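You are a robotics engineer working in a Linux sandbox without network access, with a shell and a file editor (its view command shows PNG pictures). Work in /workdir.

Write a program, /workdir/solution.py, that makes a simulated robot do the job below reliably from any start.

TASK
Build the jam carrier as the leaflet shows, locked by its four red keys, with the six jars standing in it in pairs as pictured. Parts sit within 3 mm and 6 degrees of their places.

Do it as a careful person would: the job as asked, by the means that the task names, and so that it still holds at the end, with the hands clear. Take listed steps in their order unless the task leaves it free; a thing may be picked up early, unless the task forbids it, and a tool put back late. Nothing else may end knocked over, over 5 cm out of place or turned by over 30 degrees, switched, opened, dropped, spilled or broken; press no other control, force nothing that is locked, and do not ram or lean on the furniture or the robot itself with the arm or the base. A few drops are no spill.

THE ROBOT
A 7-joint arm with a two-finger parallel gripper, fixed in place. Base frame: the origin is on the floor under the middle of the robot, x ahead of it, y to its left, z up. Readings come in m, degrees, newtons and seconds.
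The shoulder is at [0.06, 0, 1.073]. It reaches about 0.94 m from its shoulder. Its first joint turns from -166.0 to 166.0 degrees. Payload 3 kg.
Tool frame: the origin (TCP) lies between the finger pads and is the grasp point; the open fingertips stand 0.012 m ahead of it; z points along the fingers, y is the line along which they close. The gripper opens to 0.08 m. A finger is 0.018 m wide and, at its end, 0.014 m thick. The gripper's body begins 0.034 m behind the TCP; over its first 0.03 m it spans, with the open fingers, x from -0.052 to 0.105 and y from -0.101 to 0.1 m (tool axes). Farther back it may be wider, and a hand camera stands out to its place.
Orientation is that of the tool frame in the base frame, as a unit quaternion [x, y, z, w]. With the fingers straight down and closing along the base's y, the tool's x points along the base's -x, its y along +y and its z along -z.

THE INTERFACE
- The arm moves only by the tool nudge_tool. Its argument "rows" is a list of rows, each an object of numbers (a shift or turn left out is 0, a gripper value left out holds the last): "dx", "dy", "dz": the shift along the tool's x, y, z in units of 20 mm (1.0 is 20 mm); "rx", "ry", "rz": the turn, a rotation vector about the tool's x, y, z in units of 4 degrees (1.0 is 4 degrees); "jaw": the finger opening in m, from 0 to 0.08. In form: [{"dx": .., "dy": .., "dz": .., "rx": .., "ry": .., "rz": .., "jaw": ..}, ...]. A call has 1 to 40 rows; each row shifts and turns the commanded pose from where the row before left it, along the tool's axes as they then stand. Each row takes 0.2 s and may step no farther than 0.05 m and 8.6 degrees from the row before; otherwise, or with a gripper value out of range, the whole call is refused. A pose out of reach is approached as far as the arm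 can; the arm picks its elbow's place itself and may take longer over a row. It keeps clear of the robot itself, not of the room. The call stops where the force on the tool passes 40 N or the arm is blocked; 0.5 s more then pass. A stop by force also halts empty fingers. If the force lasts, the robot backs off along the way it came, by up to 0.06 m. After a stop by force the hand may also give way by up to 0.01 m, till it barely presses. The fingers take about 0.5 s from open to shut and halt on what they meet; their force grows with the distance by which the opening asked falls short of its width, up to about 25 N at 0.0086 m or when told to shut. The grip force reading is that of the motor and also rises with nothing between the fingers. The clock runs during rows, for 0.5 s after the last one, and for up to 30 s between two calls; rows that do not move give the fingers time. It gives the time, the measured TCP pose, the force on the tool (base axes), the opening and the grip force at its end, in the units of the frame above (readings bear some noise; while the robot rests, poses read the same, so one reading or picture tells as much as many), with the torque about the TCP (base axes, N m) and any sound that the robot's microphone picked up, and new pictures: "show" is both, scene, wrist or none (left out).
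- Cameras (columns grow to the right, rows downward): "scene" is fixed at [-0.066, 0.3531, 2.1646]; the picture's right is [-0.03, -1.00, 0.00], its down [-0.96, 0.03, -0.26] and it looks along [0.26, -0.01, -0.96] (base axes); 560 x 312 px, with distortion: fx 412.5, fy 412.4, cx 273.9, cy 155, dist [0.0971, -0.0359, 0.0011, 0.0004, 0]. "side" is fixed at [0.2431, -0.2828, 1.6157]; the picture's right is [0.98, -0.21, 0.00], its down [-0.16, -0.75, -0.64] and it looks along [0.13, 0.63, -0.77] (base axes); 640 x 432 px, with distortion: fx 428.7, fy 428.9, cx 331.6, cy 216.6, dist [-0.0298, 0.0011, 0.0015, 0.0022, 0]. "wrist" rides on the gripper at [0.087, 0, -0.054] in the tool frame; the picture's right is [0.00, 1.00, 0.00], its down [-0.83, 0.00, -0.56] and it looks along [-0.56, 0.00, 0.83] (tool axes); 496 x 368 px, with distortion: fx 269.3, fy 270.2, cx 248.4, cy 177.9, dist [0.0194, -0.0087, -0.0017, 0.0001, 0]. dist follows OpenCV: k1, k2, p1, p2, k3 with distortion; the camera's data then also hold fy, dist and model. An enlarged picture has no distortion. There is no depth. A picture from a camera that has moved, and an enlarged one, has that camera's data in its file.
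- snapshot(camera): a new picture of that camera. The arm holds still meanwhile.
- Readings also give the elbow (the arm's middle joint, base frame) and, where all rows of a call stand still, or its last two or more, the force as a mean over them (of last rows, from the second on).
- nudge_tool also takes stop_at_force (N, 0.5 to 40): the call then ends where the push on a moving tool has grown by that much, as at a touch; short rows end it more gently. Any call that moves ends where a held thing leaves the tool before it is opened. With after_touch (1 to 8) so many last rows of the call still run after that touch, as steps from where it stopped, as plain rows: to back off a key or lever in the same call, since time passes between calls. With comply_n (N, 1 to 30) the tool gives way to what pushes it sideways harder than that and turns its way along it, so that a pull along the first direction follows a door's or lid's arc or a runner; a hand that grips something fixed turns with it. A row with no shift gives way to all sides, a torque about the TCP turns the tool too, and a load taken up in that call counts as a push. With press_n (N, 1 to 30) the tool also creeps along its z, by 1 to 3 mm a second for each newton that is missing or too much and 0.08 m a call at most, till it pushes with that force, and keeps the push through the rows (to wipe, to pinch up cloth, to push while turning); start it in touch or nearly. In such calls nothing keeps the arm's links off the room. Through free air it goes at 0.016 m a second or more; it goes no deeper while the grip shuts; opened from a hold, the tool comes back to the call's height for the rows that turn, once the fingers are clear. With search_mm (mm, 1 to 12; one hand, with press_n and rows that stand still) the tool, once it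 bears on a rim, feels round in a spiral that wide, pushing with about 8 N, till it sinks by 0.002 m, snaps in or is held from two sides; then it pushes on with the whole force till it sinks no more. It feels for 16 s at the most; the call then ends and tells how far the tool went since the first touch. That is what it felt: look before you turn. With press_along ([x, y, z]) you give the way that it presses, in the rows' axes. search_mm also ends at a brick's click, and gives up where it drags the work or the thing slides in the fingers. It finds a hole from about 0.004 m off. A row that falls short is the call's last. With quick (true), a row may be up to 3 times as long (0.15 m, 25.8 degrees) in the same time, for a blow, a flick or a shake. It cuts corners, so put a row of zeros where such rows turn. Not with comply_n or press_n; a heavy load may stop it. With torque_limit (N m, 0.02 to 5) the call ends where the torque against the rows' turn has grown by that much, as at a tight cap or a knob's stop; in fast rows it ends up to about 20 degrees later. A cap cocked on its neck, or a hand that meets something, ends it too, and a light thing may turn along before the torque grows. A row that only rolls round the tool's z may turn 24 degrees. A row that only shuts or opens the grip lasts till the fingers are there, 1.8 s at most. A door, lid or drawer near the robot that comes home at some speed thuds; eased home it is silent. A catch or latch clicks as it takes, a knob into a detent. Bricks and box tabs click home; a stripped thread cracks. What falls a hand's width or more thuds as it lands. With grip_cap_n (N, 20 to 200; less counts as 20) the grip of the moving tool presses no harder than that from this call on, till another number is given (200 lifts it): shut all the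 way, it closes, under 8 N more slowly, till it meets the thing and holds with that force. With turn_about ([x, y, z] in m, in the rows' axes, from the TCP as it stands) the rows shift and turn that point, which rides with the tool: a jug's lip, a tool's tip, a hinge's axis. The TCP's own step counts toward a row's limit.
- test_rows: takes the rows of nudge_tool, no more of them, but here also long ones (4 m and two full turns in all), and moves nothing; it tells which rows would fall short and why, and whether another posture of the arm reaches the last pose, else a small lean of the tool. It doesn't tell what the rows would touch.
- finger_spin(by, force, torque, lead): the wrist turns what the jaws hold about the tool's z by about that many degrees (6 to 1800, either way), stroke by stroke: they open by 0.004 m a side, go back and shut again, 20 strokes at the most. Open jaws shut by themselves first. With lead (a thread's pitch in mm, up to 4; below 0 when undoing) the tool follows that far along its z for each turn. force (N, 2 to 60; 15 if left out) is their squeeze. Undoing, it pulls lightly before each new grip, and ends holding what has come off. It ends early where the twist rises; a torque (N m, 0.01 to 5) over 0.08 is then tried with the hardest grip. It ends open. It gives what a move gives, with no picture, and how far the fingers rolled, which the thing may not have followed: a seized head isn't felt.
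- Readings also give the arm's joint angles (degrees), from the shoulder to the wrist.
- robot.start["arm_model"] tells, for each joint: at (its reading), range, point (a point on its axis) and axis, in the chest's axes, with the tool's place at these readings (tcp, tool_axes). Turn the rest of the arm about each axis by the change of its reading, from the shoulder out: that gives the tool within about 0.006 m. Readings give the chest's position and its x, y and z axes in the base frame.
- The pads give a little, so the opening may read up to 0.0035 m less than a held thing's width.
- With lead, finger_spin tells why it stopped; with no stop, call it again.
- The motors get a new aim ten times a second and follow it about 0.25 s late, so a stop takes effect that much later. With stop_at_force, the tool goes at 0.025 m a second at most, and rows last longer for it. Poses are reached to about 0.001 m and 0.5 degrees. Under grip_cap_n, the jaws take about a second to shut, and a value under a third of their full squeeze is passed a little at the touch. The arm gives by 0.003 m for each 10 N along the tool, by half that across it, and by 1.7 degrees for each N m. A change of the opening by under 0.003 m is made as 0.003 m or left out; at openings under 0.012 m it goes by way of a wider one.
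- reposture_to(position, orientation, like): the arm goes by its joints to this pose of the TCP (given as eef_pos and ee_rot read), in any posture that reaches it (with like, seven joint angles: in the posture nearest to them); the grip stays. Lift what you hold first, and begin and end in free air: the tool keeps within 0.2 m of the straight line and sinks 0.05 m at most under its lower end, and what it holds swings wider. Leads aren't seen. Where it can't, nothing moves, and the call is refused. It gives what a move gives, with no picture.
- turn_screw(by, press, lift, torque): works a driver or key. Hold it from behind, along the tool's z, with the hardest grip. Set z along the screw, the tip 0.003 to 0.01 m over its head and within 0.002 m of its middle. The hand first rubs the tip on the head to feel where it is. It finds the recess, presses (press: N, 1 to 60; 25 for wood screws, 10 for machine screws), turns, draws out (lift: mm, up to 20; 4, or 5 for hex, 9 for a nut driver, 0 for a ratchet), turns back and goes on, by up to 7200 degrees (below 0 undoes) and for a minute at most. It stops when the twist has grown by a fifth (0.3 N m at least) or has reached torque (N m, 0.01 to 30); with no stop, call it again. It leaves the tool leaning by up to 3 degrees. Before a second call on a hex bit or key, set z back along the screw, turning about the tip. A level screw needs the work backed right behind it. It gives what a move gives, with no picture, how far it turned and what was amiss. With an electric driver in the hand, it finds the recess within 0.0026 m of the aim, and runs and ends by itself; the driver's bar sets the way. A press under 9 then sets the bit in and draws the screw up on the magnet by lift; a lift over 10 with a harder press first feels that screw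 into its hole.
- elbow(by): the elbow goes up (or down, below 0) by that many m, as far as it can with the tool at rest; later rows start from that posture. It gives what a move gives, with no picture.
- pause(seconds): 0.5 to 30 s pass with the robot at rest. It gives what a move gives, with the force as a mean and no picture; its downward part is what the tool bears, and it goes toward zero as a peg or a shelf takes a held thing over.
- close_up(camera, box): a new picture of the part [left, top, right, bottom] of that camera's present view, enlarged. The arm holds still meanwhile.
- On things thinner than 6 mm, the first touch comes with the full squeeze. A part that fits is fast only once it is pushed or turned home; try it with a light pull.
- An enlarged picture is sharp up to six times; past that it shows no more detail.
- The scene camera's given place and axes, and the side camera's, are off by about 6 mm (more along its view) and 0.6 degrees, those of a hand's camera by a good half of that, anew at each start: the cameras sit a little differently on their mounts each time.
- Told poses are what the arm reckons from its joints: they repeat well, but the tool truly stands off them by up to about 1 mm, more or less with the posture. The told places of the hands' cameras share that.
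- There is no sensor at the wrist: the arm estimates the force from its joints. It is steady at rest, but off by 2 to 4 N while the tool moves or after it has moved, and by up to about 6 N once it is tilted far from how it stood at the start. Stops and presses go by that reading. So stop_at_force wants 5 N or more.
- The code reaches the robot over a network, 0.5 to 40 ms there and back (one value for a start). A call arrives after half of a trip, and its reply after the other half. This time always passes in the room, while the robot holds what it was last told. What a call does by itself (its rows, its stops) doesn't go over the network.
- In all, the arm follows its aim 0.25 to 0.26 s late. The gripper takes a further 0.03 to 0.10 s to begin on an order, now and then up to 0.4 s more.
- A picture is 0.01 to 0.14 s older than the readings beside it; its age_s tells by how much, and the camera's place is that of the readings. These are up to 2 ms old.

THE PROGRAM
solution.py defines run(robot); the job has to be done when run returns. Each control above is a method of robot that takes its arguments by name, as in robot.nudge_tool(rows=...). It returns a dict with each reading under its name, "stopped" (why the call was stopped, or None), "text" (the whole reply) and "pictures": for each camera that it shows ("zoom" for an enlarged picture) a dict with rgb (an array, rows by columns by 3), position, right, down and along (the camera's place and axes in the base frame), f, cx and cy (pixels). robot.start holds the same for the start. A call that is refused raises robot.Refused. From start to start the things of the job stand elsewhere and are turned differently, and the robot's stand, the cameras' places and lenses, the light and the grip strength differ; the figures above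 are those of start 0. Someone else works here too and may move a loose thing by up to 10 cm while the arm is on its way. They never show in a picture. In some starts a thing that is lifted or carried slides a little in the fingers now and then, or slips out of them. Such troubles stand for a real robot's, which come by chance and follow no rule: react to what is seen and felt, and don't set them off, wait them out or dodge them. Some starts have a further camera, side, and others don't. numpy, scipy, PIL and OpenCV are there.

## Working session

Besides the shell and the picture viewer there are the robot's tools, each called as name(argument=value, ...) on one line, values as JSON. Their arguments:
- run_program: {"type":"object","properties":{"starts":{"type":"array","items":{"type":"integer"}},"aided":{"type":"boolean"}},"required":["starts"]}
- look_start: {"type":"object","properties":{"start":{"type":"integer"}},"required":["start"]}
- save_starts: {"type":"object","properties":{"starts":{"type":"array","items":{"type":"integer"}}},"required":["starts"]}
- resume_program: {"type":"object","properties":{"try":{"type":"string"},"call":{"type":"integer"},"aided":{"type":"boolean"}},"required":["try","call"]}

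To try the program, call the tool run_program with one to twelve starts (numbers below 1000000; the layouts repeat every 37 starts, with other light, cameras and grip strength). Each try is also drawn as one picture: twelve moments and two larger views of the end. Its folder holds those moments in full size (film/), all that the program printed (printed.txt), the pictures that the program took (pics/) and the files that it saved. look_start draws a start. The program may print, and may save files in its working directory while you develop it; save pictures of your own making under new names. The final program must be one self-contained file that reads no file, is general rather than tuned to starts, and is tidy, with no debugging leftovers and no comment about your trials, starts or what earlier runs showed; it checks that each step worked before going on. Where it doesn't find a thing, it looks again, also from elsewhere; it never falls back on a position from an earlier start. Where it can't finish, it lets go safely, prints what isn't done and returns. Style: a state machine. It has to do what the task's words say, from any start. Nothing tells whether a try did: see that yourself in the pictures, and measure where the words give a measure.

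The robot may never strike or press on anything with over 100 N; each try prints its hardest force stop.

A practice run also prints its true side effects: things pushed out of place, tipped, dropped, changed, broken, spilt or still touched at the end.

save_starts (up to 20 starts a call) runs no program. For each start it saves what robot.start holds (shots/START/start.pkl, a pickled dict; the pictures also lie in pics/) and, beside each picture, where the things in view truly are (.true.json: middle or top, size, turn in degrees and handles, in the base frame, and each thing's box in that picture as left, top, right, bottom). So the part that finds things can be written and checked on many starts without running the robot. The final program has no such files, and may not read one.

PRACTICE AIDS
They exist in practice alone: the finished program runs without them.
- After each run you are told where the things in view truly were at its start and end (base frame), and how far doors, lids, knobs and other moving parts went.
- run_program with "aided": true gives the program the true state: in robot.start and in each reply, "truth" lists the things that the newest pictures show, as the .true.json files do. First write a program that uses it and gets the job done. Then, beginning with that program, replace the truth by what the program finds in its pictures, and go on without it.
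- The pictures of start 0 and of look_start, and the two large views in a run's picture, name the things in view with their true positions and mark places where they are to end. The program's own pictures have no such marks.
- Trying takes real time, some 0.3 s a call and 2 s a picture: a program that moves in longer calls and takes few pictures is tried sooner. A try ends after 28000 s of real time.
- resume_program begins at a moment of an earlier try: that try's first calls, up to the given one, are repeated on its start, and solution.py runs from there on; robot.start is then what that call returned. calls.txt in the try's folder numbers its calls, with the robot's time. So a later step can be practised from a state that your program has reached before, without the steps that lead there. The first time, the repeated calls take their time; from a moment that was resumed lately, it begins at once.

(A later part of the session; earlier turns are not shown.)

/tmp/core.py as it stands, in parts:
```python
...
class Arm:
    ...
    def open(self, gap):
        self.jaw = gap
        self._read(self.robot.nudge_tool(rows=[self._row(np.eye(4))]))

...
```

run_program(starts=[57,58,59,60,61,63])

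```text
start 57: the program ran to its end; ended at 1504 s after 1015 calls; force stops 1, the hardest at 40 N; side effects: none; picture: runs/032_start57/film.png
truly, at the start (base frame, m): carrier floor middle [0.479, 0.516, 0.752], turned 62.0 degrees; carrier end middle [0.271, 0.739, 0.827], turned -43.0 degrees; carrier side middle [0.183, 0.642, 0.771], turned -47.0 degrees; short divider middle [0.076, 0.64, 0.766], turned -47.0 degrees; carrier end middle [0.305, 0.776, 0.827], turned -43.0 degrees; carrier side middle [0.212, 0.669, 0.771], turned -47.0 degrees; short divider middle [0.172, 0.535, 0.766], turned -47.0 degrees; long divider middle [0.154, 0.614, 0.769], turned -47.0 degrees; handle bar middle [0.36, 0.35, 0.748], turned 147.0 degrees; wooden key middle [0.522, 0.284, 0.759], turned 53.0 degrees; wooden key middle [0.496, 0.309, 0.759], turned 33.0 degrees; wooden key middle [0.665, 0.167, 0.759], turned 141.0 degrees; wooden key middle [0.749, 0.242, 0.759], turned -9.0 degrees; damson jam jar middle [0.79, 0.302, 0.777], turned -110.0 degrees; damson jam jar middle [0.585, 0.345, 0.777], turned -12.0 degrees; quince jam jar middle [0.77, 0.054, 0.777], turned 179.0 degrees
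truly, at the end (base frame, m): carrier floor middle [0.542, 0.501, 0.752], turned 141.0 degrees; carrier end middle [0.617, 0.441, 0.819], turned 51.0 degrees; carrier side middle [0.502, 0.451, 0.787], turned -39.0 degrees; short divider middle [0.566, 0.481, 0.782], turned 52.0 degrees; carrier end middle [0.468, 0.56, 0.819], turned -129.0 degrees; carrier side middle [0.582, 0.551, 0.787], turned -39.0 degrees; short divider middle [0.518, 0.52, 0.782], turned 51.0 degrees; long divider middle [0.542, 0.501, 0.779], turned 141.0 degrees; handle bar middle [0.542, 0.501, 0.875], turned -39.0 degrees; wooden key middle [0.457, 0.569, 0.763], turned -39.0 degrees; wooden key middle [0.627, 0.433, 0.763], turned 141.0 degrees; wooden key middle [0.457, 0.569, 0.882], turned -39.0 degrees; wooden key middle [0.627, 0.432, 0.882], turned 141.0 degrees; damson jam jar middle [0.571, 0.437, 0.801], turned 142.0 degrees; damson jam jar middle [0.611, 0.486, 0.801], turned -122.0 degrees; quince jam jar middle [0.521, 0.475, 0.801], turned -108.0 degrees
steps left 0 troubles 5

start 58: the program ran to its end; ended at 1693 s after 708 calls; force stops 0; side effects: none; picture: runs/032_start58/film.png
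truly, at the start (base frame, m): carrier floor middle [0.344, 0.441, 0.752], turned 140.0 degrees; carrier end middle [0.295, 0.692, 0.827], turned -49.0 degrees; carrier side middle [0.092, 0.598, 0.771], turned -42.0 degrees; short divider middle [-0.015, 0.587, 0.766], turned -42.0 degrees; carrier end middle [0.332, 0.725, 0.827], turned -49.0 degrees; carrier side middle [0.119, 0.628, 0.771], turned -42.0 degrees; short divider middle [0.09, 0.491, 0.766], turned -42.0 degrees; long divider middle [0.065, 0.569, 0.769], turned -42.0 degrees; handle bar middle [0.276, 0.354, 0.748], turned 133.0 degrees; wooden key middle [0.35, 0.22, 0.759], turned 121.0 degrees; wooden key middle [0.42, 0.211, 0.759], turned -132.0 degrees; wooden key middle [0.505, 0.036, 0.759], turned -166.0 degrees; wooden key middle [0.617, 0.075, 0.759], turned -35.0 degrees; damson jam jar middle [0.68, 0.25, 0.777], turned -67.0 degrees; damson jam jar middle [0.503, 0.267, 0.777], turned 159.0 degrees; quince jam jar middle [0.66, 0.123, 0.777], turned 67.0 degrees
truly, at the end (base frame, m): carrier floor middle [0.382, 0.44, 0.752], turned 131.0 degrees; carrier end middle [0.445, 0.369, 0.819], turned 41.0 degrees; carrier side middle [0.333, 0.398, 0.787], turned -48.0 degrees; short divider middle [0.4, 0.417, 0.783], turned -139.0 degrees; carrier end middle [0.318, 0.512, 0.819], turned -139.0 degrees; carrier side middle [0.43, 0.483, 0.787], turned 132.0 degrees; short divider middle [0.36, 0.463, 0.783], turned -139.0 degrees; long divider middle [0.38, 0.44, 0.779], turned 131.0 degrees; handle bar middle [-0.023, 0.74, 0.748], turned 30.0 degrees; wooden key middle [0.454, 0.358, 0.763], turned 131.0 degrees; wooden key middle [0.31, 0.522, 0.763], turned 131.0 degrees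; wooden key middle [0.505, 0.036, 0.759], turned -166.0 degrees; wooden key middle [0.617, 0.075, 0.759], turned -35.0 degrees; damson jam jar middle [0.68, 0.25, 0.777], turned -67.0 degrees; damson jam jar middle [0.7, 0.013, 0.777], turned 53.0 degrees; quince jam jar middle [0.435, 0.41, 0.816], turned 151.0 degrees
Stopped because no way is found to bring the quince jar to its place. Not done: quince jar, damson jar, damson jar, tomato jar, tomato jar, key, key, bar
steps left 7 troubles 10

start 59: the program ran to its end; ended at 1407 s after 1020 calls; force stops 0; side effects: none; picture: runs/032_start59/film.png
truly, at the start (base frame, m): carrier floor middle [0.399, 0.4, 0.752], turned -133.0 degrees; carrier end middle [0.286, 0.678, 0.827], turned -48.0 degrees; carrier side middle [0.103, 0.543, 0.771], turned -51.0 degrees; short divider middle [-0.004, 0.548, 0.766], turned -51.0 degrees; carrier end middle [0.323, 0.711, 0.827], turned -48.0 degrees; carrier side middle [0.134, 0.568, 0.771], turned -51.0 degrees; short divider middle [0.085, 0.438, 0.766], turned -51.0 degrees; long divider middle [0.072, 0.518, 0.769], turned -51.0 degrees; handle bar middle [0.281, 0.27, 0.748], turned -46.0 degrees; wooden key middle [0.399, 0.114, 0.763], turned -46.0 degrees; wooden key middle [0.481, 0.26, 0.759], turned 82.0 degrees; wooden key middle [0.541, 0.066, 0.759], turned 81.0 degrees; wooden key middle [0.619, -0.064, 0.759], turned -44.0 degrees; damson jam jar middle [0.715, 0.207, 0.777], turned -6.0 degrees; damson jam jar middle [0.515, 0.201, 0.777], turned 67.0 degrees; quince jam jar middle [0.649, 0.076, 0.777], turned -60.0 degrees
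truly, at the end (base frame, m): carrier floor middle [0.42, 0.44, 0.752], turned 147.0 degrees; carrier end middle [0.339, 0.491, 0.819], turned 57.0 degrees; carrier side middle [0.454, 0.494, 0.787], turned 147.0 degrees; short divider middle [0.394, 0.456, 0.782], turned -123.0 degrees; carrier end middle [0.5, 0.388, 0.82], turned 57.0 degrees; carrier side middle [0.385, 0.386, 0.787], turned -33.0 degrees; short divider middle [0.445, 0.423, 0.782], turned -123.0 degrees; long divider middle [0.419, 0.44, 0.779], turned 147.0 degrees; handle bar middle [0.419, 0.441, 0.876], turned 147.0 degrees; wooden key middle [0.511, 0.382, 0.883], turned -33.0 degrees; wooden key middle [0.512, 0.38, 0.763], turned -33.0 degrees; wooden key middle [0.328, 0.499, 0.763], turned -33.0 degrees; wooden key middle [0.327, 0.5, 0.882], turned -32.0 degrees; damson jam jar middle [0.385, 0.5, 0.801], turned -7.0 degrees; damson jam jar middle [0.35, 0.448, 0.801], turned 50.0 degrees; quince jam jar middle [0.4, 0.413, 0.801], turned -93.0 degrees
steps left 0 troubles 7

start 60: the program ran to its end; ended at 652 s after 348 calls; force stops 1, the hardest at 40 N; side effects: none; picture: runs/032_start60/film.png
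truly, at the start (base frame, m): carrier floor middle [0.422, 0.405, 0.752], turned 173.0 degrees; carrier end middle [0.204, 0.641, 0.827], turned -17.0 degrees; carrier side middle [0.116, 0.524, 0.771], turned -48.0 degrees; short divider middle [0.009, 0.524, 0.766], turned -48.0 degrees; carrier end middle [0.218, 0.689, 0.827], turned -17.0 degrees; carrier side middle [0.145, 0.551, 0.771], turned -48.0 degrees; short divider middle [0.103, 0.418, 0.766], turned -48.0 degrees; long divider middle [0.086, 0.498, 0.769], turned -48.0 degrees; handle bar middle [0.278, 0.278, 0.748], turned 138.0 degrees; wooden key middle [0.415, 0.18, 0.759], turned -78.0 degrees; wooden key middle [0.488, 0.114, 0.759], turned -102.0 degrees; wooden key middle [0.465, 0.005, 0.759], turned 94.0 degrees; wooden key middle [0.564, -0.055, 0.759], turned 101.0 degrees; damson jam jar middle [0.707, 0.237, 0.777], turned 29.0 degrees; damson jam jar middle [0.502, 0.189, 0.777], turned 26.0 degrees; quince jam jar middle [0.716, -0.016, 0.777], turned 57.0 degrees
truly, at the end (base frame, m): carrier floor middle [0.463, 0.418, 0.752], turned 153.0 degrees; carrier end middle [0.378, 0.461, 0.819], turned -117.0 degrees; carrier side middle [0.116, 0.524, 0.771], turned -48.0 degrees; short divider middle [0.009, 0.524, 0.766], turned -48.0 degrees; carrier end middle [0.412, 0.721, 0.745], turned 73.0 degrees; carrier side middle [0.145, 0.551, 0.771], turned -48.0 degrees; short divider middle [0.103, 0.418, 0.766], turned -48.0 degrees; long divider middle [0.086, 0.498, 0.769], turned -48.0 degrees; handle bar middle [0.278, 0.278, 0.748], turned 138.0 degrees; wooden key middle [0.415, 0.18, 0.759], turned -78.0 degrees; wooden key middle [0.488, 0.114, 0.759], turned -102.0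 degrees; wooden key middle [0.465, 0.005, 0.759], turned 94.0 degrees; wooden key middle [0.564, -0.055, 0.759], turned 101.0 degrees; damson jam jar middle [0.707, 0.237, 0.777], turned 29.0 degrees; damson jam jar middle [0.502, 0.189, 0.777], turned 26.0 degrees; quince jam jar middle [0.716, -0.016, 0.777], turned 57.0 degrees
Stopped because no way is found to bring the end to its place. Not done: end, key, key, side, side, long divider, short divider, short divider, quince jar, quince jar, damson jar, damson jar, tomato jar, tomato jar, key, key, bar
steps left 16 troubles 10

start 61: the program ran to its end; ended at 1362 s after 908 calls; force stops 0; side effects: none; picture: runs/032_start61/film.png
truly, at the start (base frame, m): carrier floor middle [0.543, 0.445, 0.752], turned 32.0 degrees; carrier end middle [0.452, 0.723, 0.827], turned -63.0 degrees; carrier side middle [0.267, 0.558, 0.771], turned -41.0 degrees; short divider middle [0.161, 0.544, 0.766], turned -41.0 degrees; carrier end middle [0.496, 0.746, 0.827], turned -63.0 degrees; carrier side middle [0.293, 0.589, 0.771], turned -41.0 degrees; short divider middle [0.269, 0.451, 0.766], turned -41.0 degrees; long divider middle [0.241, 0.528, 0.769], turned -41.0 degrees; handle bar middle [0.436, 0.274, 0.748], turned -42.0 degrees; wooden key middle [0.697, 0.158, 0.759], turned -34.0 degrees; wooden key middle [0.635, 0.132, 0.763], turned -44.0 degrees; wooden key middle [0.651, 0.038, 0.759], turned 46.0 degrees; wooden key middle [0.845, 0.007, 0.759], turned -126.0 degrees; damson jam jar middle [0.876, 0.236, 0.777], turned -101.0 degrees; damson jam jar middle [0.659, 0.238, 0.777], turned 167.0 degrees; quince jam jar middle [0.81, 0.066, 0.777], turned 19.0 degrees
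truly, at the end (base frame, m): carrier floor middle [0.579, 0.42, 0.752], turned -48.0 degrees; carrier end middle [0.643, 0.349, 0.819], turned 42.0 degrees; carrier side middle [0.532, 0.378, 0.787], turned 132.0 degrees; short divider middle [0.6, 0.398, 0.782], turned 38.0 degrees; carrier end middle [0.517, 0.491, 0.82], turned -138.0 degrees; carrier side middle [0.627, 0.463, 0.787], turned 131.0 degrees; short divider middle [0.559, 0.444, 0.782], turned -139.0 degrees; long divider middle [0.58, 0.42, 0.779], turned -48.0 degrees; handle bar middle [0.58, 0.42, 0.876], turned -49.0 degrees; wooden key middle [0.652, 0.338, 0.882], turned 131.0 degrees; wooden key middle [0.508, 0.502, 0.883], turned 131.0 degrees; wooden key middle [0.652, 0.339, 0.763], turned -49.0 degrees; wooden key middle [0.507, 0.502, 0.763], turned 132.0 degrees; damson jam jar middle [0.597, 0.353, 0.801], turned -135.0 degrees; damson jam jar middle [0.645, 0.395, 0.801], turned -107.0 degrees; quince jam jar middle [0.604, 0.444, 0.801], turned 36.0 degrees
steps left 0 troubles 4

start 63: the program ran to its end; ended at 1298 s after 924 calls; force stops 0; side effects: none; picture: runs/032_start63/film.png
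truly, at the start (base frame, m): carrier floor middle [0.616, 0.402, 0.752], turned 39.0 degrees; carrier end middle [0.389, 0.73, 0.827], turned -60.0 degrees; carrier side middle [0.249, 0.613, 0.771], turned -57.0 degrees; short divider middle [0.143, 0.628, 0.766], turned -57.0 degrees; carrier end middle [0.433, 0.755, 0.827], turned -60.0 degrees; carrier side middle [0.282, 0.635, 0.771], turned -57.0 degrees; short divider middle [0.221, 0.51, 0.766], turned -57.0 degrees; long divider middle [0.215, 0.591, 0.769], turned -57.0 degrees; handle bar middle [0.498, 0.563, 0.748], turned -118.0 degrees; wooden key middle [0.562, 0.218, 0.759], turned -10.0 degrees; wooden key middle [0.536, 0.171, 0.763], turned -47.0 degrees; wooden key middle [0.733, 0.074, 0.759], turned 177.0 degrees; wooden key middle [0.696, 0.039, 0.759], turned 114.0 degrees; damson jam jar middle [0.828, 0.232, 0.777], turned 47.0 degrees; damson jam jar middle [0.669, 0.264, 0.777], turned -31.0 degrees; quince jam jar middle [0.767, 0.122, 0.777], turned 124.0 degrees
truly, at the end (base frame, m): carrier floor middle [0.579, 0.323, 0.752], turned -31.0 degrees; carrier end middle [0.66, 0.274, 0.82], turned -121.0 degrees; carrier side middle [0.546, 0.268, 0.787], turned -31.0 degrees; short divider middle [0.605, 0.307, 0.782], turned -122.0 degrees; carrier end middle [0.497, 0.372, 0.819], turned 59.0 degrees; carrier side middle [0.612, 0.378, 0.787], turned 149.0 degrees; short divider middle [0.553, 0.339, 0.782], turned -120.0 degrees; long divider middle [0.579, 0.323, 0.779], turned 149.0 degrees; handle bar middle [0.579, 0.323, 0.876], turned 149.0 degrees; wooden key middle [0.672, 0.267, 0.763], turned -31.0 degrees; wooden key middle [0.486, 0.379, 0.884], turned -31.0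 degrees; wooden key middle [0.486, 0.38, 0.763], turned 149.0 degrees; wooden key middle [0.672, 0.267, 0.883], turned -31.0 degrees; damson jam jar middle [0.615, 0.264, 0.801], turned 74.0 degrees; damson jam jar middle [0.649, 0.319, 0.801], turned 146.0 degrees; quince jam jar middle [0.562, 0.295, 0.801], turned 98.0 degrees
steps left 0 troubles 3
```

```bash
cd /workdir; for s in 57 58 59 60 61 63; do echo "--- $s"; grep -E "TROUBLE|STOP|SOUND|INJECT" runs/032_start$s/log.txt | grep -v "on purpose" | cut -c1-150; done
```

```text
--- 57
STOP nudge_tool stopped in row 6: the force on the tool passed its limit at 40 N (the readings are from after the stop); the commanded pose is now the
INJECT key lowest 27 in carrier [-124.5 181.4 46.8] gap 0.0
SOUND ['heard: thud']
INJECT damson jar lowest 183 in carrier [-95.9 -10.6 220.7] gap 0.0
TROUBLE the damson jar is not where it was call 627 pic 192
STOP nudge_tool stopped in row 20: the force on the tool changed by as much as was asked; the commanded pose now lies on the row's line, as far along 
TROUBLE the bar does not go in call 802 pic 241
INJECT key lowest 25 in carrier [-240.1 48.5 44.7] gap 0.0
--- 58
STOP nudge_tool stopped in row 7: the force on the tool changed by as much as was asked; the commanded pose now lies on the row's line, as far along a
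INJECT key lowest 154 in carrier [141.2 196.2 173.7] gap 0.0
SOUND ['heard: thud']
INJECT quince jar lowest 184 in carrier [-31.1 -41.9 221.2] gap 0.0
TROUBLE no way is found to bring the quince jar to its place call 578 pic 176
TROUBLE no way is found to bring the quince jar to its place call 594 pic 183
TROUBLE no way is found to bring the quince jar to its place call 610 pic 190
TROUBLE no way is found to bring the quince jar to its place call 626 pic 197
TROUBLE no way is found to bring the quince jar to its place call 642 pic 204
TROUBLE no way is found to bring the quince jar to its place call 658 pic 211
TROUBLE no way is found to bring the quince jar to its place call 674 pic 218
TROUBLE no way is found to bring the quince jar to its place call 690 pic 225
--- 59
TROUBLE the key has not stayed where it was put call 216 pic 63
STOP nudge_tool stopped in row 6: the force on the tool changed by as much as was asked; the commanded pose now lies on the row's line, as far along a
TROUBLE the short divider is turned another way than it seemed call 488 pic 142
TROUBLE the short divider is turned another way than it seemed call 500 pic 147
INJECT quince jar lowest 49 in carrier [340.1 -264.1 87.5] gap 0.0
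SOUND ['heard: thud']
INJECT bar lowest 158 in carrier [270.6 -41.3 165.5] gap 0.0
INJECT key lowest 25 in carrier [173.1 -203.9 43.3] gap 0.0
STOP nudge_tool stopped in row 6: the held thing left the tool; the commanded pose is now the measured one | clock: 1219.8 eef_pos: [0.482, 0.1421, 0.
TROUBLE the arm was stopped on its way: stopped in row 6: the held thing left the tool; the commanded pose is now the measured one call 880 pic 268
--- 60
TROUBLE the floor is not where it was call 38 pic 19
INJECT end lowest 48 in carrier [-159. 27.9 128.2] gap 0.0
TROUBLE the bar is not where it was call 159 pic 59
INJECT end lowest 50 in carrier [-243.1 126.5 132.3] gap 0.0
STOP nudge_tool stopped in row 5: the force on the tool changed by as much as was asked; the commanded pose now lies on the row's line, as far along a
STOP nudge_tool stopped in row 30: the force on the tool passed its limit at 40 N (the readings are from after the stop); the commanded pose is now th
STOP nudge_tool stopped in row 5: the force on the tool changed by as much as was asked; the commanded pose now lies on the row's line, as far along a
TROUBLE no way is found to bring the end to its place call 262 pic 95
TROUBLE no way is found to bring the end to its place call 276 pic 101
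TROUBLE no way is found to bring the end to its place call 290 pic 107
TROUBLE no way is found to bring the end to its place call 304 pic 113
TROUBLE no way is found to bring the end to its place call 318 pic 119
TROUBLE no way is found to bring the end to its place call 332 pic 125
--- 61
INJECT quince jar lowest 158 in carrier [-8.8 24.1 195.] gap 0.0
STOP nudge_tool stopped in row 7: the held thing left the tool; the commanded pose is now the measured one | clock: 878.0 eef_pos: [0.7595, 0.1863, 0.
TROUBLE the tomato jar is not in the fingers call 614 pic 179
INJECT tomato jar lowest 27 in carrier [-188. 64.5 71.8] gap 0.0
TROUBLE the bar is not where it was call 728 pic 217
STOP nudge_tool stopped in row 5: the force on the tool changed by as much as was asked; the commanded pose now lies on the row's line, as far along a
--- 63
INJECT long divider lowest 110 in carrier [188.3 -52.8 133.5] gap 0.0
INJECT quince jar lowest 51 in carrier [-175.4 129.2 88.6] gap 0.0
INJECT bar lowest 33 in carrier [194.3 -165.8 40.6] gap 0.0
```

```bash
cd /workdir; grep -B12 -A10 "passed its limit" runs/032_start57/log.txt | cut -c1-330; echo ....; grep -B14 -A8 "bar does not go in" runs/032_start57/log.txt | cut -c1-170;  echo ....; grep -B7 -A1 "turned another way" runs/032_start59/log.txt | cut -c1-150; grep -A40 "call 500 pic 147" runs/032_start59/log.txt | grep -E "sight|RESULT|==" | cut -c1-110 | head -12
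```

```text
fit sight LID [24, 25] six [-0.1 -0.4 0.5 -0.1 -0. 0.] sup 0.73 n 303
fit sight LID [24, 25] six [0.5 0.8 0.4 -0. -0. -0.] sup 0.12 n 236
== grip quince jar call 60 t 141.5 cpu 100 mb 315 q [21. 49. 18. 83. -18. 51. -148.]
move grip True err [0.3 0.6 -0.8] ang 0.27 F [-0.8 -1.2 -1.1] gap 59.2
closed 44.4 F [0.2 -0.7 -0.2]
== lift quince jar call 62 t 144.6 cpu 100 mb 315 q [21. 51. 18. 82. -18. 49. -148.]
move lift True err [0.2 0.4 -0.5] ang 0.26 F [0.3 -1.9 -1.3] gap 44.4
== carry quince jar call 63 t 146.8 cpu 100 mb 315 q [20. 48. 19. 83. -18. 52. -148.]
fit see_held LID [26] six [0.1 0. 0.1 -0. -0.9 -0.] sup 0.91 n 114
== bring quince jar call 64 t 146.8 cpu 100 mb 315 q [20. 48. 19. 83. -18. 52. -148.]
== set_down quince jar call 66 t 150.8 cpu 100 mb 315 q [48. 20. 16. 128. -11. 34. -58.]
fit see_held LID [27] six [-0.1 -0. 0. 0. -0.1 0.] sup 0.94 n 114
STOP nudge_tool stopped in row 6: the force on the tool passed its limit at 40 N (the readings are from after the stop); the commanded pose is now the measured one | clock: 154.0 eef_pos: [0.2998, 0.49, 0.8108] ee_rot: [0.907, -0.421, 0.006, 0.005] wrist_force: [1.2, -0.5, -4.3] ft_torque: [-0.12, 0.09, -0.01] finger_gap: 0.0444
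move set_down False err [-0.2 0. 0.9] ang 0.33 F [0.2 -1.3 -4.3] gap 44.4
== release quince jar call 69 t 154.0 cpu 100 mb 315 q [51. 26. 12. 127. -13. 28. -57.]
== verify quince jar call 73 t 157.2 cpu 100 mb 315 q [48. 14. 16. 128. -7. 40. -61.]
fit sight LID [28] six [-0.6 0.3 0.4 0.1 -0.3 0.] sup 0.92 n 125
== choose left 17 call 73 t 157.2 cpu 101 mb 315 q [48. 14. 16. 128. -7. 40. -61.]
== locate floor call 73 t 157.2 cpu 103 mb 315 q [48. 14. 16. 128. -7. 40. -61.]
fit sight FLOOR [30] six [0.3 1. -0.7 0.1 -0.6 0.4] sup 0.94 n 401
fit sight FLOOR [30, 31] six [-0. -0.1 0.1 -0. 0.1 -0.] sup 0.84 n 722
== grip floor call 79 t 164.3 cpu 103 mb 315 q [47. 30. 1. 124. -1. 25. -12.]
move grip True err [0.3 -0.1 -0.8] ang 0.22 F [1.2 -1.5 1.4] gap 62.6
....
== thread_bar bar call 793 t 1192.4 cpu 296 mb 315 q [107. 58. -54. 77. 28. 68. 95.]
fit see_held BAR [239] six [1.1 -0. -0.4 0. 0. -0.] sup 0.71 n 143
fit see_carrier group [239] six [-0.8 -1.1 1.1 0. -0. -0.1] sup 0.76 n 93
fit see_held BAR [240] six [0.1 0. -0. 0. -0. -0.] sup 0.72 n 144
fit see_carrier group [240] six [0.6 -0. 1.2 -0. -0. 0.] sup 0.73 n 96
move go True err [-0.1 0.2 0.2] ang 0.42 F [-0. 0.4 -1.] gap 19.4 part-seat [133.7 0.2 0.3 0.2 0.4 0.]
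move go True err [-0.7 -0.1 0.7] ang 0.30 F [-0.7 0.9 -1.7] gap 19.4 part-seat [124.2 -0.1 0.8 0.1 0.2 0.2]
move push True err [-0.8 -0.3 1.] ang 0.25 F [-0.9 1.8 -1.3] gap 19.4 part-seat [109.2 -0.3 1.1 0.1 0.1 0.2]
fit see_held BAR [241] six [0. -0. 0. 0. 0.3 -0.] sup 0.67 n 135
fit see_carrier group [241] six [-0.7 -0.4 1.2 0. -0. 0.1] sup 0.76 n 117
expect 1.4 of 5.0 [0. 0. 1. 0.1 -0.1 0.2]
STOP nudge_tool stopped in row 20: the force on the tool changed by as much as was asked; the commanded pose now lies on the row's line, as far along as the tool got | cl
move push False err [20.3 0.6 1.3] ang 0.33 F [2.1 2. -8.] gap 19.4 part-seat [18.4 0.6 1.2 0.2 -0.2 0.1]
expect 20.5 of 4.0 [20.4 0.6 1.2 0.2 -0.2 0.1]
TROUBLE the bar does not go in call 802 pic 241
== recover bar call 802 t 1209.1 cpu 297 mb 315 q [101. 55. -54. 88. 29. 58. 84.]
move back_off True err [-0.2 -0.1 -0.8] ang 0.78 F [-1.8 1.9 -0.6] gap 19.4 part-seat [147.5 0.6 0.7 0.3 0.5 0.1]
move back_off True err [-0.8 -0.1 -0.3] ang 0.11 F [-1.9 1.4 -2.1] gap 19.4 part-seat [146.8 0.4 25.4 0.2 0.5 0.1]
fit see_carrier group [242, 243] six [3.9 1.5 0.8 -0.1 -0. 0.2] sup 0.50 n 324
== carry bar call 814 t 1226.7 cpu 298 mb 315 q [31. 17. 9. 109. -3. 54. -44.]
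fit see_held BAR [244] six [-0.3 0.1 0.3 -0. 1.4 -0.1] sup 0.83 n 142
== bring bar call 815 t 1226.7 cpu 298 mb 315 q [31. 17. 9. 109. -3. 54. -44.]
== thread_bar bar call 828 t 1242.4 cpu 299 mb 315 q [107. 58. -54. 76. 26. 70. 96.]
....
fit see_carrier group [138, 139, 137] six [-0. -0.3 0.5 0.2 0.1 0.] sup 0.71 n 1083
fit measure SHORT [138, 139, 137] six [-0.1 0. 0.2 -0.2 0.1 -0.1] sup 0.88 n 215
RESULT short divider True [-0. -0.1 0.2 -0.1 -0.2 -0.1] sup 0.88 n 215
== choose left 9 call 483 t 643.6 cpu 162 mb 315 q [54. 9. -7. 118. -8. 63. -37.]
== locate short divider call 483 t 643.6 cpu 162 mb 315 q [54. 9. -7. 118. -8. 63. -37.]
fit sight SHORT [140, 142] six [-1.5 0.7 3.4 -0. -0.1 -0.] sup 0.84 n 318
fit sight SHORT [140, 142] six [-0.5 0.7 3.4 -0. 0. -0.1] sup 0.87 n 325
TROUBLE the short divider is turned another way than it seemed call 488 pic 142
== recover short divider call 488 t 650.7 cpu 162 mb 315 q [96. 48. 13. 76. -25. 102. -15.]
move back_off True err [0. -0.2 0.2] ang 0.19 F [-2.6 0.6 -1.4] gap 17.8
fit see_carrier group [143, 144] six [-0.2 -0.7 1. 0.1 -0. -0.] sup 0.77 n 1033
== choose left 9 call 495 t 661.8 cpu 163 mb 315 q [59. -3. -16. 135. -1. 47. -47.]
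== locate short divider call 495 t 661.8 cpu 165 mb 315 q [59. -3. -16. 135. -1. 47. -47.]
fit sight SHORT [145, 147] six [0.4 -0.5 -0.4 -0.1 -0.4 0.1] sup 0.88 n 322
fit sight SHORT [145, 147] six [0.4 -0.5 -0.4 -0.1 -0.4 0.1] sup 0.95 n 312
TROUBLE the short divider is turned another way than it seemed call 500 pic 147
== recover short divider call 500 t 670.3 cpu 165 mb 315 q [103. 63. 7. 53. -26. 122. -20.]
== recover short divider call 500 t 670.3 cpu 165 mb 315 q [103. 63. 7. 53. -26. 122. -20.]
== choose left 9 call 507 t 681.7 cpu 166 mb 315 q [63. -3. -20. 135. -1. 47. -47.]
== locate short divider call 507 t 681.7 cpu 166 mb 315 q [63. -3. -20. 135. -1. 47. -47.]
fit sight SHORT [150, 152] six [-0.2 0.5 0.7 0.2 -0. 0.] sup 0.91 n 309
fit sight SHORT [150, 152] six [-0.2 0.5 0.7 0.2 -0. 0.] sup 0.87 n 316
fit sight SHORT [150, 152, 153] six [0. 0.1 -0.1 0.2 -0. 0.] sup 0.93 n 482
fit sight SHORT [150, 152, 153] six [0.1 0.1 -0.1 0.1 -0. 0.] sup 0.89 n 491
== grip short divider call 515 t 692.5 cpu 167 mb 315 q [108. 53. -4. 76. -14. 93. -20.]
== lift short divider call 517 t 695.1 cpu 167 mb 315 q [108. 56. -4. 75. -14. 92. -19.]
== carry short divider call 518 t 697.0 cpu 167 mb 315 q [107. 52. -4. 76. -15. 94. -20.]
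== bring short divider call 519 t 697.0 cpu 167 mb 315 q [107. 52. -4. 76. -15. 94. -20.]
== cross_divider short divider call 521 t 701.9 cpu 167 mb 315 q [66. 56. -20. 58. 10. 114. -9.]
```

```bash
cd /workdir; grep -A75 "INJECT end lowest 50" runs/032_start60/log.txt | cut -c1-190 | grep -v "^fit sight [A-Z]*_RACK" | head -62
```

```text
INJECT end lowest 50 in carrier [-243.1 126.5 132.3] gap 0.0
TROUBLE let go on purpose call 191 pic 70
== recover end call 191 t 330.6 cpu 148 mb 315 q [62. 33. 8. 89. -5. 60. 44.]
move back_off True err [-0.3 0.1 -0.1] ang 0.00 F [-1.1 0.4 -0.3] gap 14.8
== search end call 194 t 333.8 cpu 148 mb 315 q [62. 32. 8. 88. -5. 63. 44.]
fit measure END [71, 72, 73] six [0.1 0. 0. 0. -0. -0.] sup 0.01 n 10
fit measure END [71, 72, 73] six [9. -0.2 -8.9 -0.1 -3.6 0.5] sup 0.00 n 0
fit measure END [71, 72, 73] six [6. 2.5 -11.4 1.9 -4.6 -1.6] sup 0.00 n 0
fit sight SIDE [71, 72, 73] six [-0.2 -0.6 0. 0.1 -0.1 -0.1] sup 0.81 n 62
fit sight SIDE [71, 72, 73] six [-0.1 -0.1 0.7 0. -0.1 -0.] sup 0.83 n 162
FOUND end [71, 72, 73] (array([332. , 567.9, 769.2]), 'up', array([-0.3, 0.9, -0.]))
FOUND end [74, 75] (array([332.1, 567.7, 769.7]), 'up', array([-0.3, 0.9, -0.]))
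fit see_carrier group [76, 77] six [0.1 0.1 0. -0.1 -0. 0.1] sup 0.78 n 546
== choose left 16 call 213 t 387.8 cpu 180 mb 315 q [42. -1. -4. 133. -0. 48. -47.]
== locate end call 213 t 387.8 cpu 187 mb 315 q [42. -1. -4. 133. -0. 48. -47.]
fit sight END [79] six [0. 0.5 -0. -0.2 0.6 0.2] sup 0.88 n 288
fit sight END [79, 80] six [0.1 0.1 0.2 -0.2 0.4 0.1] sup 0.87 n 571
== rake end call 220 t 402.7 cpu 188 mb 315 q [61. 42. 5. 101. -46. 36. -78.]
STOP nudge_tool stopped in row 5: the force on the tool changed by as much as was asked; the commanded pose now lies on the row's line, as far along as the tool got | clock: 405.7 eef_pos: [
move rake False err [-0. 0.5 8.2] ang 0.17 F [-0.8 -1.1 0.5] gap 0.0
STOP nudge_tool stopped in row 30: the force on the tool passed its limit at 40 N (the readings are from after the stop); the commanded pose is now the measured one | clock: 412.3 eef_pos: [
move wipe False err [3.2 -5.6 -10.] ang 0.28 F [-1.9 -1.9 0.7] gap 9.9
== search end call 225 t 414.7 cpu 188 mb 315 q [65. 64. 10. 52. -37. 62. -95.]
FOUND end [81, 82] (array([388.6, 680. , 745.3]), 'up', array([0., 1., 0.]))
FOUND end [83, 84] (array([388.6, 680.6, 744.6]), 'up', array([0., 1., -0.]))
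fit see_carrier group [85, 86] six [-0.1 -0. -0. -0.1 -0. 0.] sup 0.78 n 552
== choose left 16 call 238 t 438.5 cpu 192 mb 315 q [42. -1. -3. 133. 0. 48. -48.]
== locate end call 238 t 438.5 cpu 198 mb 315 q [42. -1. -3. 133. 0. 48. -48.]
fit sight END [88] six [-0.6 -0.3 0.9 -0.3 0.2 0.1] sup 0.87 n 349
fit sight END [88, 89] six [-0.1 0.3 -0.4 0. 0.1 -0.] sup 0.84 n 695
== rake end call 244 t 452.4 cpu 199 mb 315 q [65. 53. -4. 83. 40. 38. 92.]
STOP nudge_tool stopped in row 5: the force on the tool changed by as much as was asked; the commanded pose now lies on the row's line, as far along as the tool got | clock: 455.5 eef_pos: [
move rake False err [0.8 0.5 5.9] ang 0.14 F [0.3 -3.8 4.9] gap 0.0
move wipe True err [-0.1 -0.3 0.2] ang 0.11 F [-1.3 -5.3 8.3] gap 0.0
== search end call 249 t 460.6 cpu 199 mb 315 q [65. 56. -6. 67. 35. 49. 101.]
FOUND end [90, 91] (array([412. , 721.3, 745.1]), 'up', array([0., 1., 0.]))
FOUND end [92, 93] (array([411.9, 720.9, 745.6]), 'up', array([-0., 1., -0.]))
fit see_carrier group [94, 95] six [0.1 0.4 -0.3 -0.1 -0.1 -0.] sup 0.79 n 550
== choose left 16 call 262 t 482.4 cpu 202 mb 315 q [46. -1. -8. 133. -0. 48. -48.]
TROUBLE no way is found to bring the end to its place call 262 pic 95
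== recover left 16 call 262 t 482.4 cpu 207 mb 315 q [46. -1. -8. 133. -0. 48. -48.]
move back_off True err [-0.6 0. -0.3] ang 0.27 F [-0.3 -0.1 -0.9] gap 80.2
== search left 16 call 264 t 489.4 cpu 207 mb 315 q [46. -3. -7. 131. -1. 52. -47.]
FOUND end [96, 97] (array([412.1, 721.6, 744.9]), 'up', array([0., 1., 0.]))
FOUND end [98, 99] (array([412.1, 721. , 746.1]), 'up', array([0., 1., -0.]))
fit see_carrier group [100, 101] six [-0.2 -0.3 -0. -0.1 -0.1 0.1] sup 0.77 n 553
== choose left 16 call 276 t 509.8 cpu 211 mb 315 q [46. -1. -7. 133. -0. 48. -48.]
TROUBLE no way is found to bring the end to its place call 276 pic 101
== recover left 16 call 276 t 509.8 cpu 215 mb 315 q [46. -1. -7. 133. -0. 48. -48.]
move back_off True err [0.6 0.4 0.5] ang 0.16 F [-0.7 -0.4 -0.7] gap 80.2
== search left 16 call 278 t 517.1 cpu 215 mb 315 q [45. -3. -7. 131. -1. 53. -48.]
FOUND end [102, 103] (array([412.1, 720.5, 745.4]), 'up', array([-0., 1., 0.]))
FOUND end [104, 105] (array([412. , 720.9, 745.5]), 'up', array([0., 1., -0.]))
fit see_carrier group [106, 107] six [0.1 -0.2 -0. -0.1 -0.1 -0.] sup 0.79 n 549
== choose left 16 call 290 t 538.0 cpu 219 mb 315 q [49. -1. -10. 133. -0. 48. -47.]
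TROUBLE no way is found to bring the end to its place call 290 pic 107
== recover left 16 call 290 t 538.0 cpu 224 mb 315 q [49. -1. -10. 133. -0. 48. -47.]
move back_off True err [-0.4 0. -0.5] ang 0.18 F [-0.4 -0.2 -0.6] gap 80.2
== search left 16 call 292 t 545.3 cpu 224 mb 315 q [48. -3. -10. 131. -1. 52. -47.]
FOUND end [108, 109] (array([412. , 720.9, 745.4]), 'up', array([-0., 1., 0.]))
FOUND end [110, 111] (array([411.6, 721.4, 745.7]), 'up', array([0., 1., -0.]))
fit see_carrier group [112, 113] six [0.1 0.1 -0.1 -0.1 -0.1 0.] sup 0.76 n 547
```

```bash
cd /workdir; for f in runs/0[123]*/log.txt; do awk -v f=$f '/^ *== /{s=$0} /held thing left the tool/ && /STOP/{split(f,a,"/"); sub(/ call.*/,"",s); print a[2], s}' $f; done | awk '{$1=$1};1' | tr '\n' ';' | cut -c1-2500; echo; echo; for f in runs/0[123]*/log.txt; do awk -v f=$f '/^ *== /{s=$0} /passed its limit/ && /STOP/{split(f,a,"/"); sub(/ call.*/,"",s); match($0,/limit at [0-9]+/); print a[2], s, substr($0,RSTART+9,RLENGTH-9)}' $f; done | tr '\n' ';' | cut -c1-2000; python tools/show.py runs/032_start60 71r 81r 96r c3; cp pics/m.png pics/m60.png; python tools/show.py runs/032_start58 171r 172r 173r c3; python - <<'E'
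from PIL import Image
a=Image.open('/workdir/pics/m60.png'); b=Image.open('/workdir/pics/m.png'); m=Image.new('RGB',(max(a.width,b.width),a.height+b.height)); m.paste(a,(0,0)); m.paste(b,(0,a.height)); m.save('/workdir/pics/m.png')
E
```

```text
016_start6 == lift quince jar;017_start6 == lift tomato jar;019_start12 == lift quince jar;019_start12 == carry bar;019_start4 == lift end;019_start4 == carry long divider;019_start4 == carry key;019_start4 == carry key;021_start17 == bring end;022_start10 == lift side;022_start15 == bring side;022_start3 == bring key;023_start10 == bring key;025_start5 == bring short divider;025_start5 == recover short divider;028_start13 == lift quince jar;028_start17 == bring key;028_start3 == bring short divider;028_start3 == lift damson jar;028_start6 == bring tomato jar;028_start6 == bring key;029_start47 == lift end;029_start47 == lift side;030_start47 == lift bar;030_start50 == bring key;031_start25 == bring bar;031_start25 == lift bar;031_start26 == set_down key;032_start59 == bring key;032_start61 == lift tomato jar;


016_start1 == grip damson jar 40;016_start1 == drop_key key 46;016_start1 == drop_key key 44;016_start1 == drop_key key 44;016_start1 == drop_key key 43;016_start1 == drop_key key 43;016_start1 == drop_key key 46;016_start1 == drop_key key 43;018_start12 == grip key 40;018_start12 == drop_key key 41;018_start12 == drop_key key 45;018_start12 == drop_key key 43;018_start2 == locate key 40;018_start2 == locate key 40;019_start0 == grip key 40;019_start4 == slide_on end 40;019_start4 == slide_on end 60;021_start13 == slide_on end 41;022_start7 == set_divider long divider 61;022_start7 == slot_in long divider 49;023_start7 == bring bar 55;023_start7 == bring bar 69;032_start57 == set_down quince jar 40;032_start60 == rake end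 40;
```

View /workdir/pics/m.png

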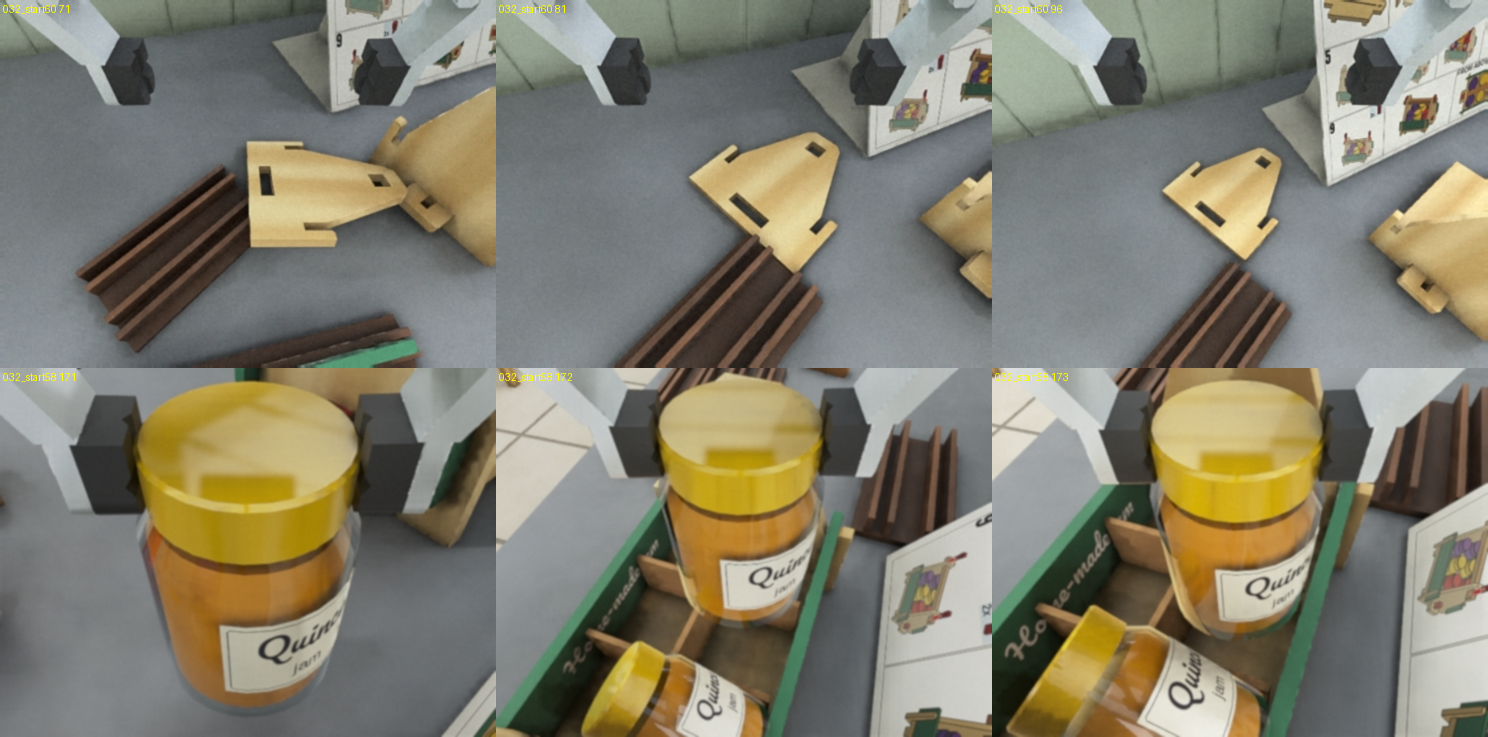

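```bash
cd /workdir; ls runs/032_start58/state_* runs/032_start60/state_* | sed 's/.*start//' | tr '\n' ' '; sed -n 1,135p src/d_world.py
```

```text
58/state_0038.pkl 58/state_0057.pkl 58/state_0081.pkl 58/state_0100.pkl 58/state_0135.pkl 58/state_0169.pkl 58/state_0201.pkl 58/state_0249.pkl 58/state_0273.pkl 58/state_0303.pkl 58/state_0346.pkl 58/state_0379.pkl 58/state_0412.pkl 58/state_0443.pkl 58/state_0476.pkl 58/state_0508.pkl 58/state_0549.pkl 58/state_0578.pkl 58/state_0594.pkl 58/state_0610.pkl 58/state_0626.pkl 58/state_0642.pkl 58/state_0658.pkl 58/state_0674.pkl 58/state_0690.pkl 58/state_0706.pkl 58/state_end.pkl 60/state_0033.pkl 60/state_0051.pkl 60/state_0070.pkl 60/state_0088.pkl 60/state_0123.pkl 60/state_0157.pkl 60/state_0176.pkl 60/state_0213.pkl 60/state_0238.pkl 60/state_0262.pkl 60/state_0276.pkl 60/state_0290.pkl 60/state_0304.pkl 60/state_0318.pkl 60/state_0332.pkl 60/state_0346.pkl 60/state_end.pkl 

# ---------------------------------------------------------------- the things

UPRIGHT = np.eye(4)
BOTH_WAYS = (UPRIGHT, spin(Z, 180))


def grasp(x, z, lean=0.0, back=0.0):
    """The tool's pose on a part, closing along the part's y. A positive lean lifts the camera."""
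    return shift(x, 0, z) @ DOWN @ spin(Y, lean) @ shift(0, 0, -back)


def tip_depth(lean):
    """How far the fingertips reach below the TCP."""
    return 9 * np.sin(np.radians(abs(lean))) + 12 * np.cos(np.radians(lean))


def resting(shape, turn):
    """The pose of a shape that lies on the table, turned so."""
    return shifted(turn, -apply(turn, shape.corners)[:, 2].min() * Z)


# A way for the hand to a part: the number of the part's pose, and how much of the way runs along the fingers, not upright.
Access = collections.namedtuple('Access', 'number back', defaults=(0, 0))
# A grasp with its cost, the width of what it grips and how much wider the fingers open. The planner adds `pick` and `drop`.
Hold = collections.namedtuple('Hold', 'cost pose width room pick drop', defaults=(14, Access(), Access()))
Slot = collections.namedtuple('Slot', 'rack y width lean', defaults=[0])


class Kind:
    """A sort of thing: how it looks, the grasps that build it in and the hand's span round it.

    `rests` are the ways it can be put down, the handiest first; `regrips` are further grasps to turn it from one to another.
    `double` is a turn after which it looks nearly the same.
    """

    def __init__(self, name, shape, colour, count=1, grasps=(), regrips=(), rests=(), period=180, sight=None, span=(0, 0),
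                 double=None):
        self.name, self.shape, self.colour, self.count, self.sight = name, shape, colour, count, sight or shape
        self.grasps, self.regrips, self.period, self.double = list(grasps), list(regrips), period, double
        self.rests = [UPRIGHT] + [resting(shape, turn) for turn in rests]
        self.reach = np.array([(x, y, 0) for x in (-1, 0, 1) for y in (-1, 0, 1)]) * np.r_[span, 0]
        self.turns = [spin(Z, a) for a in range(0, 360, max(period, 10))]


ON_EDGE, ON_FACE, ON_HEAD = spin(Y, 90), spin(X, 90), spin(X, 180)
KEY_GRASPS = [Hold(cost, grasp(x, z, lean), 16) for cost, x, z, lean in (
    (0, -5, 35, 0), (0.3, -6, 35, -20), (0.5, -8, 38, -41), (0.5, -10, 38, -38), (1, -10.5, 38, -42), (1, 0, 41, 0),
    (1, 3, 35, 25), (1.5, 8, 37, 45), (1, -10, 33, -60), (1, -8, 30, -75), (1.5, -7, 30, -90), (2, 10, 33, 60), (2, 7, 30, 90))]
KEY_REGRIPS = [Hold(hold.cost + 1, spin(Z, 90) @ hold.pose, 16) for hold in KEY_GRASPS + [
    Hold(cost, grasp(x, z, lean), 16) for cost, x, z, lean in ((2, -9.5, 8, -118), (3, 9.5, 7, 143), (2, 0, 8, 180))]] + [
    Hold(4 + back / 4, spin(Z, turn) @ grasp(0, 29, lean, back), 16, 10)
    for turn in (0, 90) for lean in range(-160, 181, 20) for back in (5.5, 9, 12)] + [
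    Hold(6 + abs(lean) / 30, shift(0, 0, 19) @ spin(Z, turn) @ inv(ON_FACE) @ way @ grasp(0, tip_depth(lean) - 6, lean), 38)
    for turn in (0, 90) for way in BOTH_WAYS for lean in (0, 25, -25, 45, -45)]
JAR_GRASPS = [Hold(abs(lean) / 15, grasp(0, 72, lean, abs(lean) / 20), 45) for lean in (0, 8, 15, -15, 22, 30, -30, 45, -45)]
JAR_REGRIPS = [Hold(2 + abs(abs(lean) - 50) / 20, grasp(0, z, lean, 5), 52)
               for z, lean in ((47, 45), (47, -45), (45, 60), (45, -60), (45, 75), (25, 135), (25, -135))] + [
    Hold(7, grasp(0, z, lean, 7), 52, 10) for z in (22, 42) for lean in (70, 90, 110, -70, -90, -110)] + [
    Hold(10, shift(0, 0, 37) @ inv(ON_EDGE) @ spin(Z, turn) @ grasp(0, 4), 74, 6) for turn in (90, -90)]
END_GRASPS = [Hold(abs(lean) / 8, grasp(0, 152, lean), 10) for lean in (0, 10, -10, 20, -20, 30, -30, 45, -45, 60, -60)]
END_REGRIPS = [Hold(y, shift(0, y, 151.75) @ inv(ON_FACE) @ turn @ DOWN, 14.5, 3.2) for y in (8.5, 11) for turn in BOTH_WAYS]
BAR_GRASPS = [Hold(abs(lean + 18) / 10, grasp(-20, 15, lean, abs(lean) / 10), 20) for lean in (-18, -10, 0, 15, 30)]
ROLLED = shift(0, 0, 8) @ inv(ON_FACE) @ shift(0, 0, -8)
BAR_REGRIPS = [Hold(3 + abs(lean) / 10, ROLLED @ grasp(x, 16, lean, abs(lean) / 10), 16) for x in (0, 30) for lean in (0, 20, -20, 40)]


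def plate(name, shape, colour, count, grasps):
    """A kind of thin plate. One that lies flat is taken by its edges, stood on end in the rack and then taken by its faces."""
    length, half, height = shape.high
    flip = shift(0, 0, height) @ ON_HEAD
    faces = [Hold(3 + 2 * abs(share) + abs(lean - 45) / 30, grasp(share * length, height - 5, lean), 2 * half)
             for share in (0, 0.3, -0.3, 0.7, -0.7) for lean in (60, 45, 30, 0, -20)]
    edges = [Hold(4 + abs(share - 0.15) + abs(lean) / 30 + up / 5, side @ shift(0, 0, height / 2) @ inv(ON_FACE)
                  @ grasp(share * length, up - half + tip_depth(lean), lean), height, 10)
             for side in (UPRIGHT, flip @ spin(Z, 180)) for share in (0.15, -0.15, 0.6, -0.6)
             for lean in (0, 20, -20, 40, -40) for up in (-3, 1, 2)]
    return Kind(name, shape, colour, count, [Hold(cost, hold, 2 * half) for cost, hold in grasps],
                faces + [hold._replace(pose=flip @ hold.pose) for hold in faces] + edges, [ON_EDGE, ON_FACE], double=flip)


CARRIER_FLOOR = Kind('floor', FLOOR, 'wood', 1, [Hold(0, grasp(x, 20) @ turn, 48) for x in (-111, 111) for turn in BOTH_WAYS])
CARRIER_END = Kind('end', END, 'wood', 2, END_GRASPS, END_REGRIPS, [ON_FACE])
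CARRIER_SIDE = plate('side', SIDE, 'green', 2, [(abs(x + 33) / 20 + abs(lean) / 8, grasp(x, 38, lean))
                                                for x in (-33, -10, 15) for lean in (0, 15, -15)])
LONG_DIVIDER = plate('long divider', LONG, 'wood', 1, [(abs(x - 22) / 4, grasp(x, 35)) for x in (20, 22, 24)])
SHORT_DIVIDER = plate('short divider', SHORT, 'wood', 2, [(0, grasp(x, 39, lean)) for x in (35, 38, 41) for lean in (38, 42, 46, 50)])
HANDLE_BAR = Kind('bar', BAR, 'wood', 1, BAR_GRASPS, BAR_REGRIPS, [ON_FACE], span=(55, 105), double=ROLLED)
HANDLE_BAR.turns += [turn @ resting(BAR, ON_HEAD) for turn in BOTH_WAYS]
RED_KEY = Kind('key', KEY, 'red', 4, KEY_GRASPS, KEY_REGRIPS, [ON_EDGE, ON_FACE, ON_HEAD], span=(50, 50), double=spin(Z, 90))
JARS = [Kind(name + ' jar', JAR, colour, 2, JAR_GRASPS, JAR_REGRIPS, [ON_EDGE, ON_HEAD], period=1, sight=LID,
             double=shift(*2 * LID.middle) @ ON_HEAD) for name, colour in (('damson', 'purple'), ('quince', 'yellow'), ('tomato', 'red'))]
RACK_OF_ENDS = Kind('rack of the ends', END_RACK, 'brown')
RACK_OF_SIDES = Kind('rack of the sides', SIDE_RACK, 'brown')
KEY_BLOCK = Kind('key block', BLOCK, 'wood')
STANDING_LEAFLET = Kind('leaflet', LEAFLET, 'paper', period=360)
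KINDS = [CARRIER_FLOOR, RACK_OF_SIDES, RACK_OF_ENDS, *JARS, KEY_BLOCK, HANDLE_BAR, STANDING_LEAFLET, RED_KEY]
RACKED = {RACK_OF_ENDS: [(CARRIER_END, 0, -25), (CARRIER_END, 0, 25)],
          RACK_OF_SIDES: [(CARRIER_SIDE, 0, 20), (CARRIER_SIDE, 0, 60), (LONG_DIVIDER, 0, -20),
                          (SHORT_DIVIDER, -71, -60), (SHORT_DIVIDER, 71, -60)]}
PLATES = (CARRIER_SIDE, LONG_DIVIDER, SHORT_DIVIDER)
SLOTS = [Slot(RACK_OF_ENDS, -25, 11), Slot(RACK_OF_ENDS, 25, 11), Slot(RACK_OF_SIDES, 60, 9), Slot(RACK_OF_SIDES, 20, 9),
         Slot(RACK_OF_SIDES, -20, 5), Slot(RACK_OF_SIDES, -60, 5)]


class Thing:
    """`seat` is the pose in the carrier, once the thing is built in; `stood` is the pose from which it was last taken."""

    def __init__(self, kind, T):
        self.kind, self.shape, self.pose, self.stood, self.seat = kind, kind.shape, T, T, None

    @property
    def middle(self):
        return apply(self.pose, self.shape.middle)

    @property
    def corners(self):
        return apply(self.pose, self.shape.corners)

    @property
    def stance(self):
        """The number of the rest that the thing is in; one more than there are if it is tilted."""
        likeness = [max(self.pose[2, :3] @ (rest @ turn)[2, :3] for turn in self.kind.turns) for rest in self.kind.rests]
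        return int(np.argmax(likeness + [0.98]))

    @property
    def sight(self):
        """The part of the shape by which the thing is best seen."""
        return self.kind.sight if self.pose[2, 2] > 0.9 else self.shape

    @property
    def level_frame(self):
        """A frame at the thing's middle with z up and x along the thing."""
        along = self.pose[:3, 0] if abs(self.pose[2, 0]) < 0.7 else self.pose[:3, 2]
```

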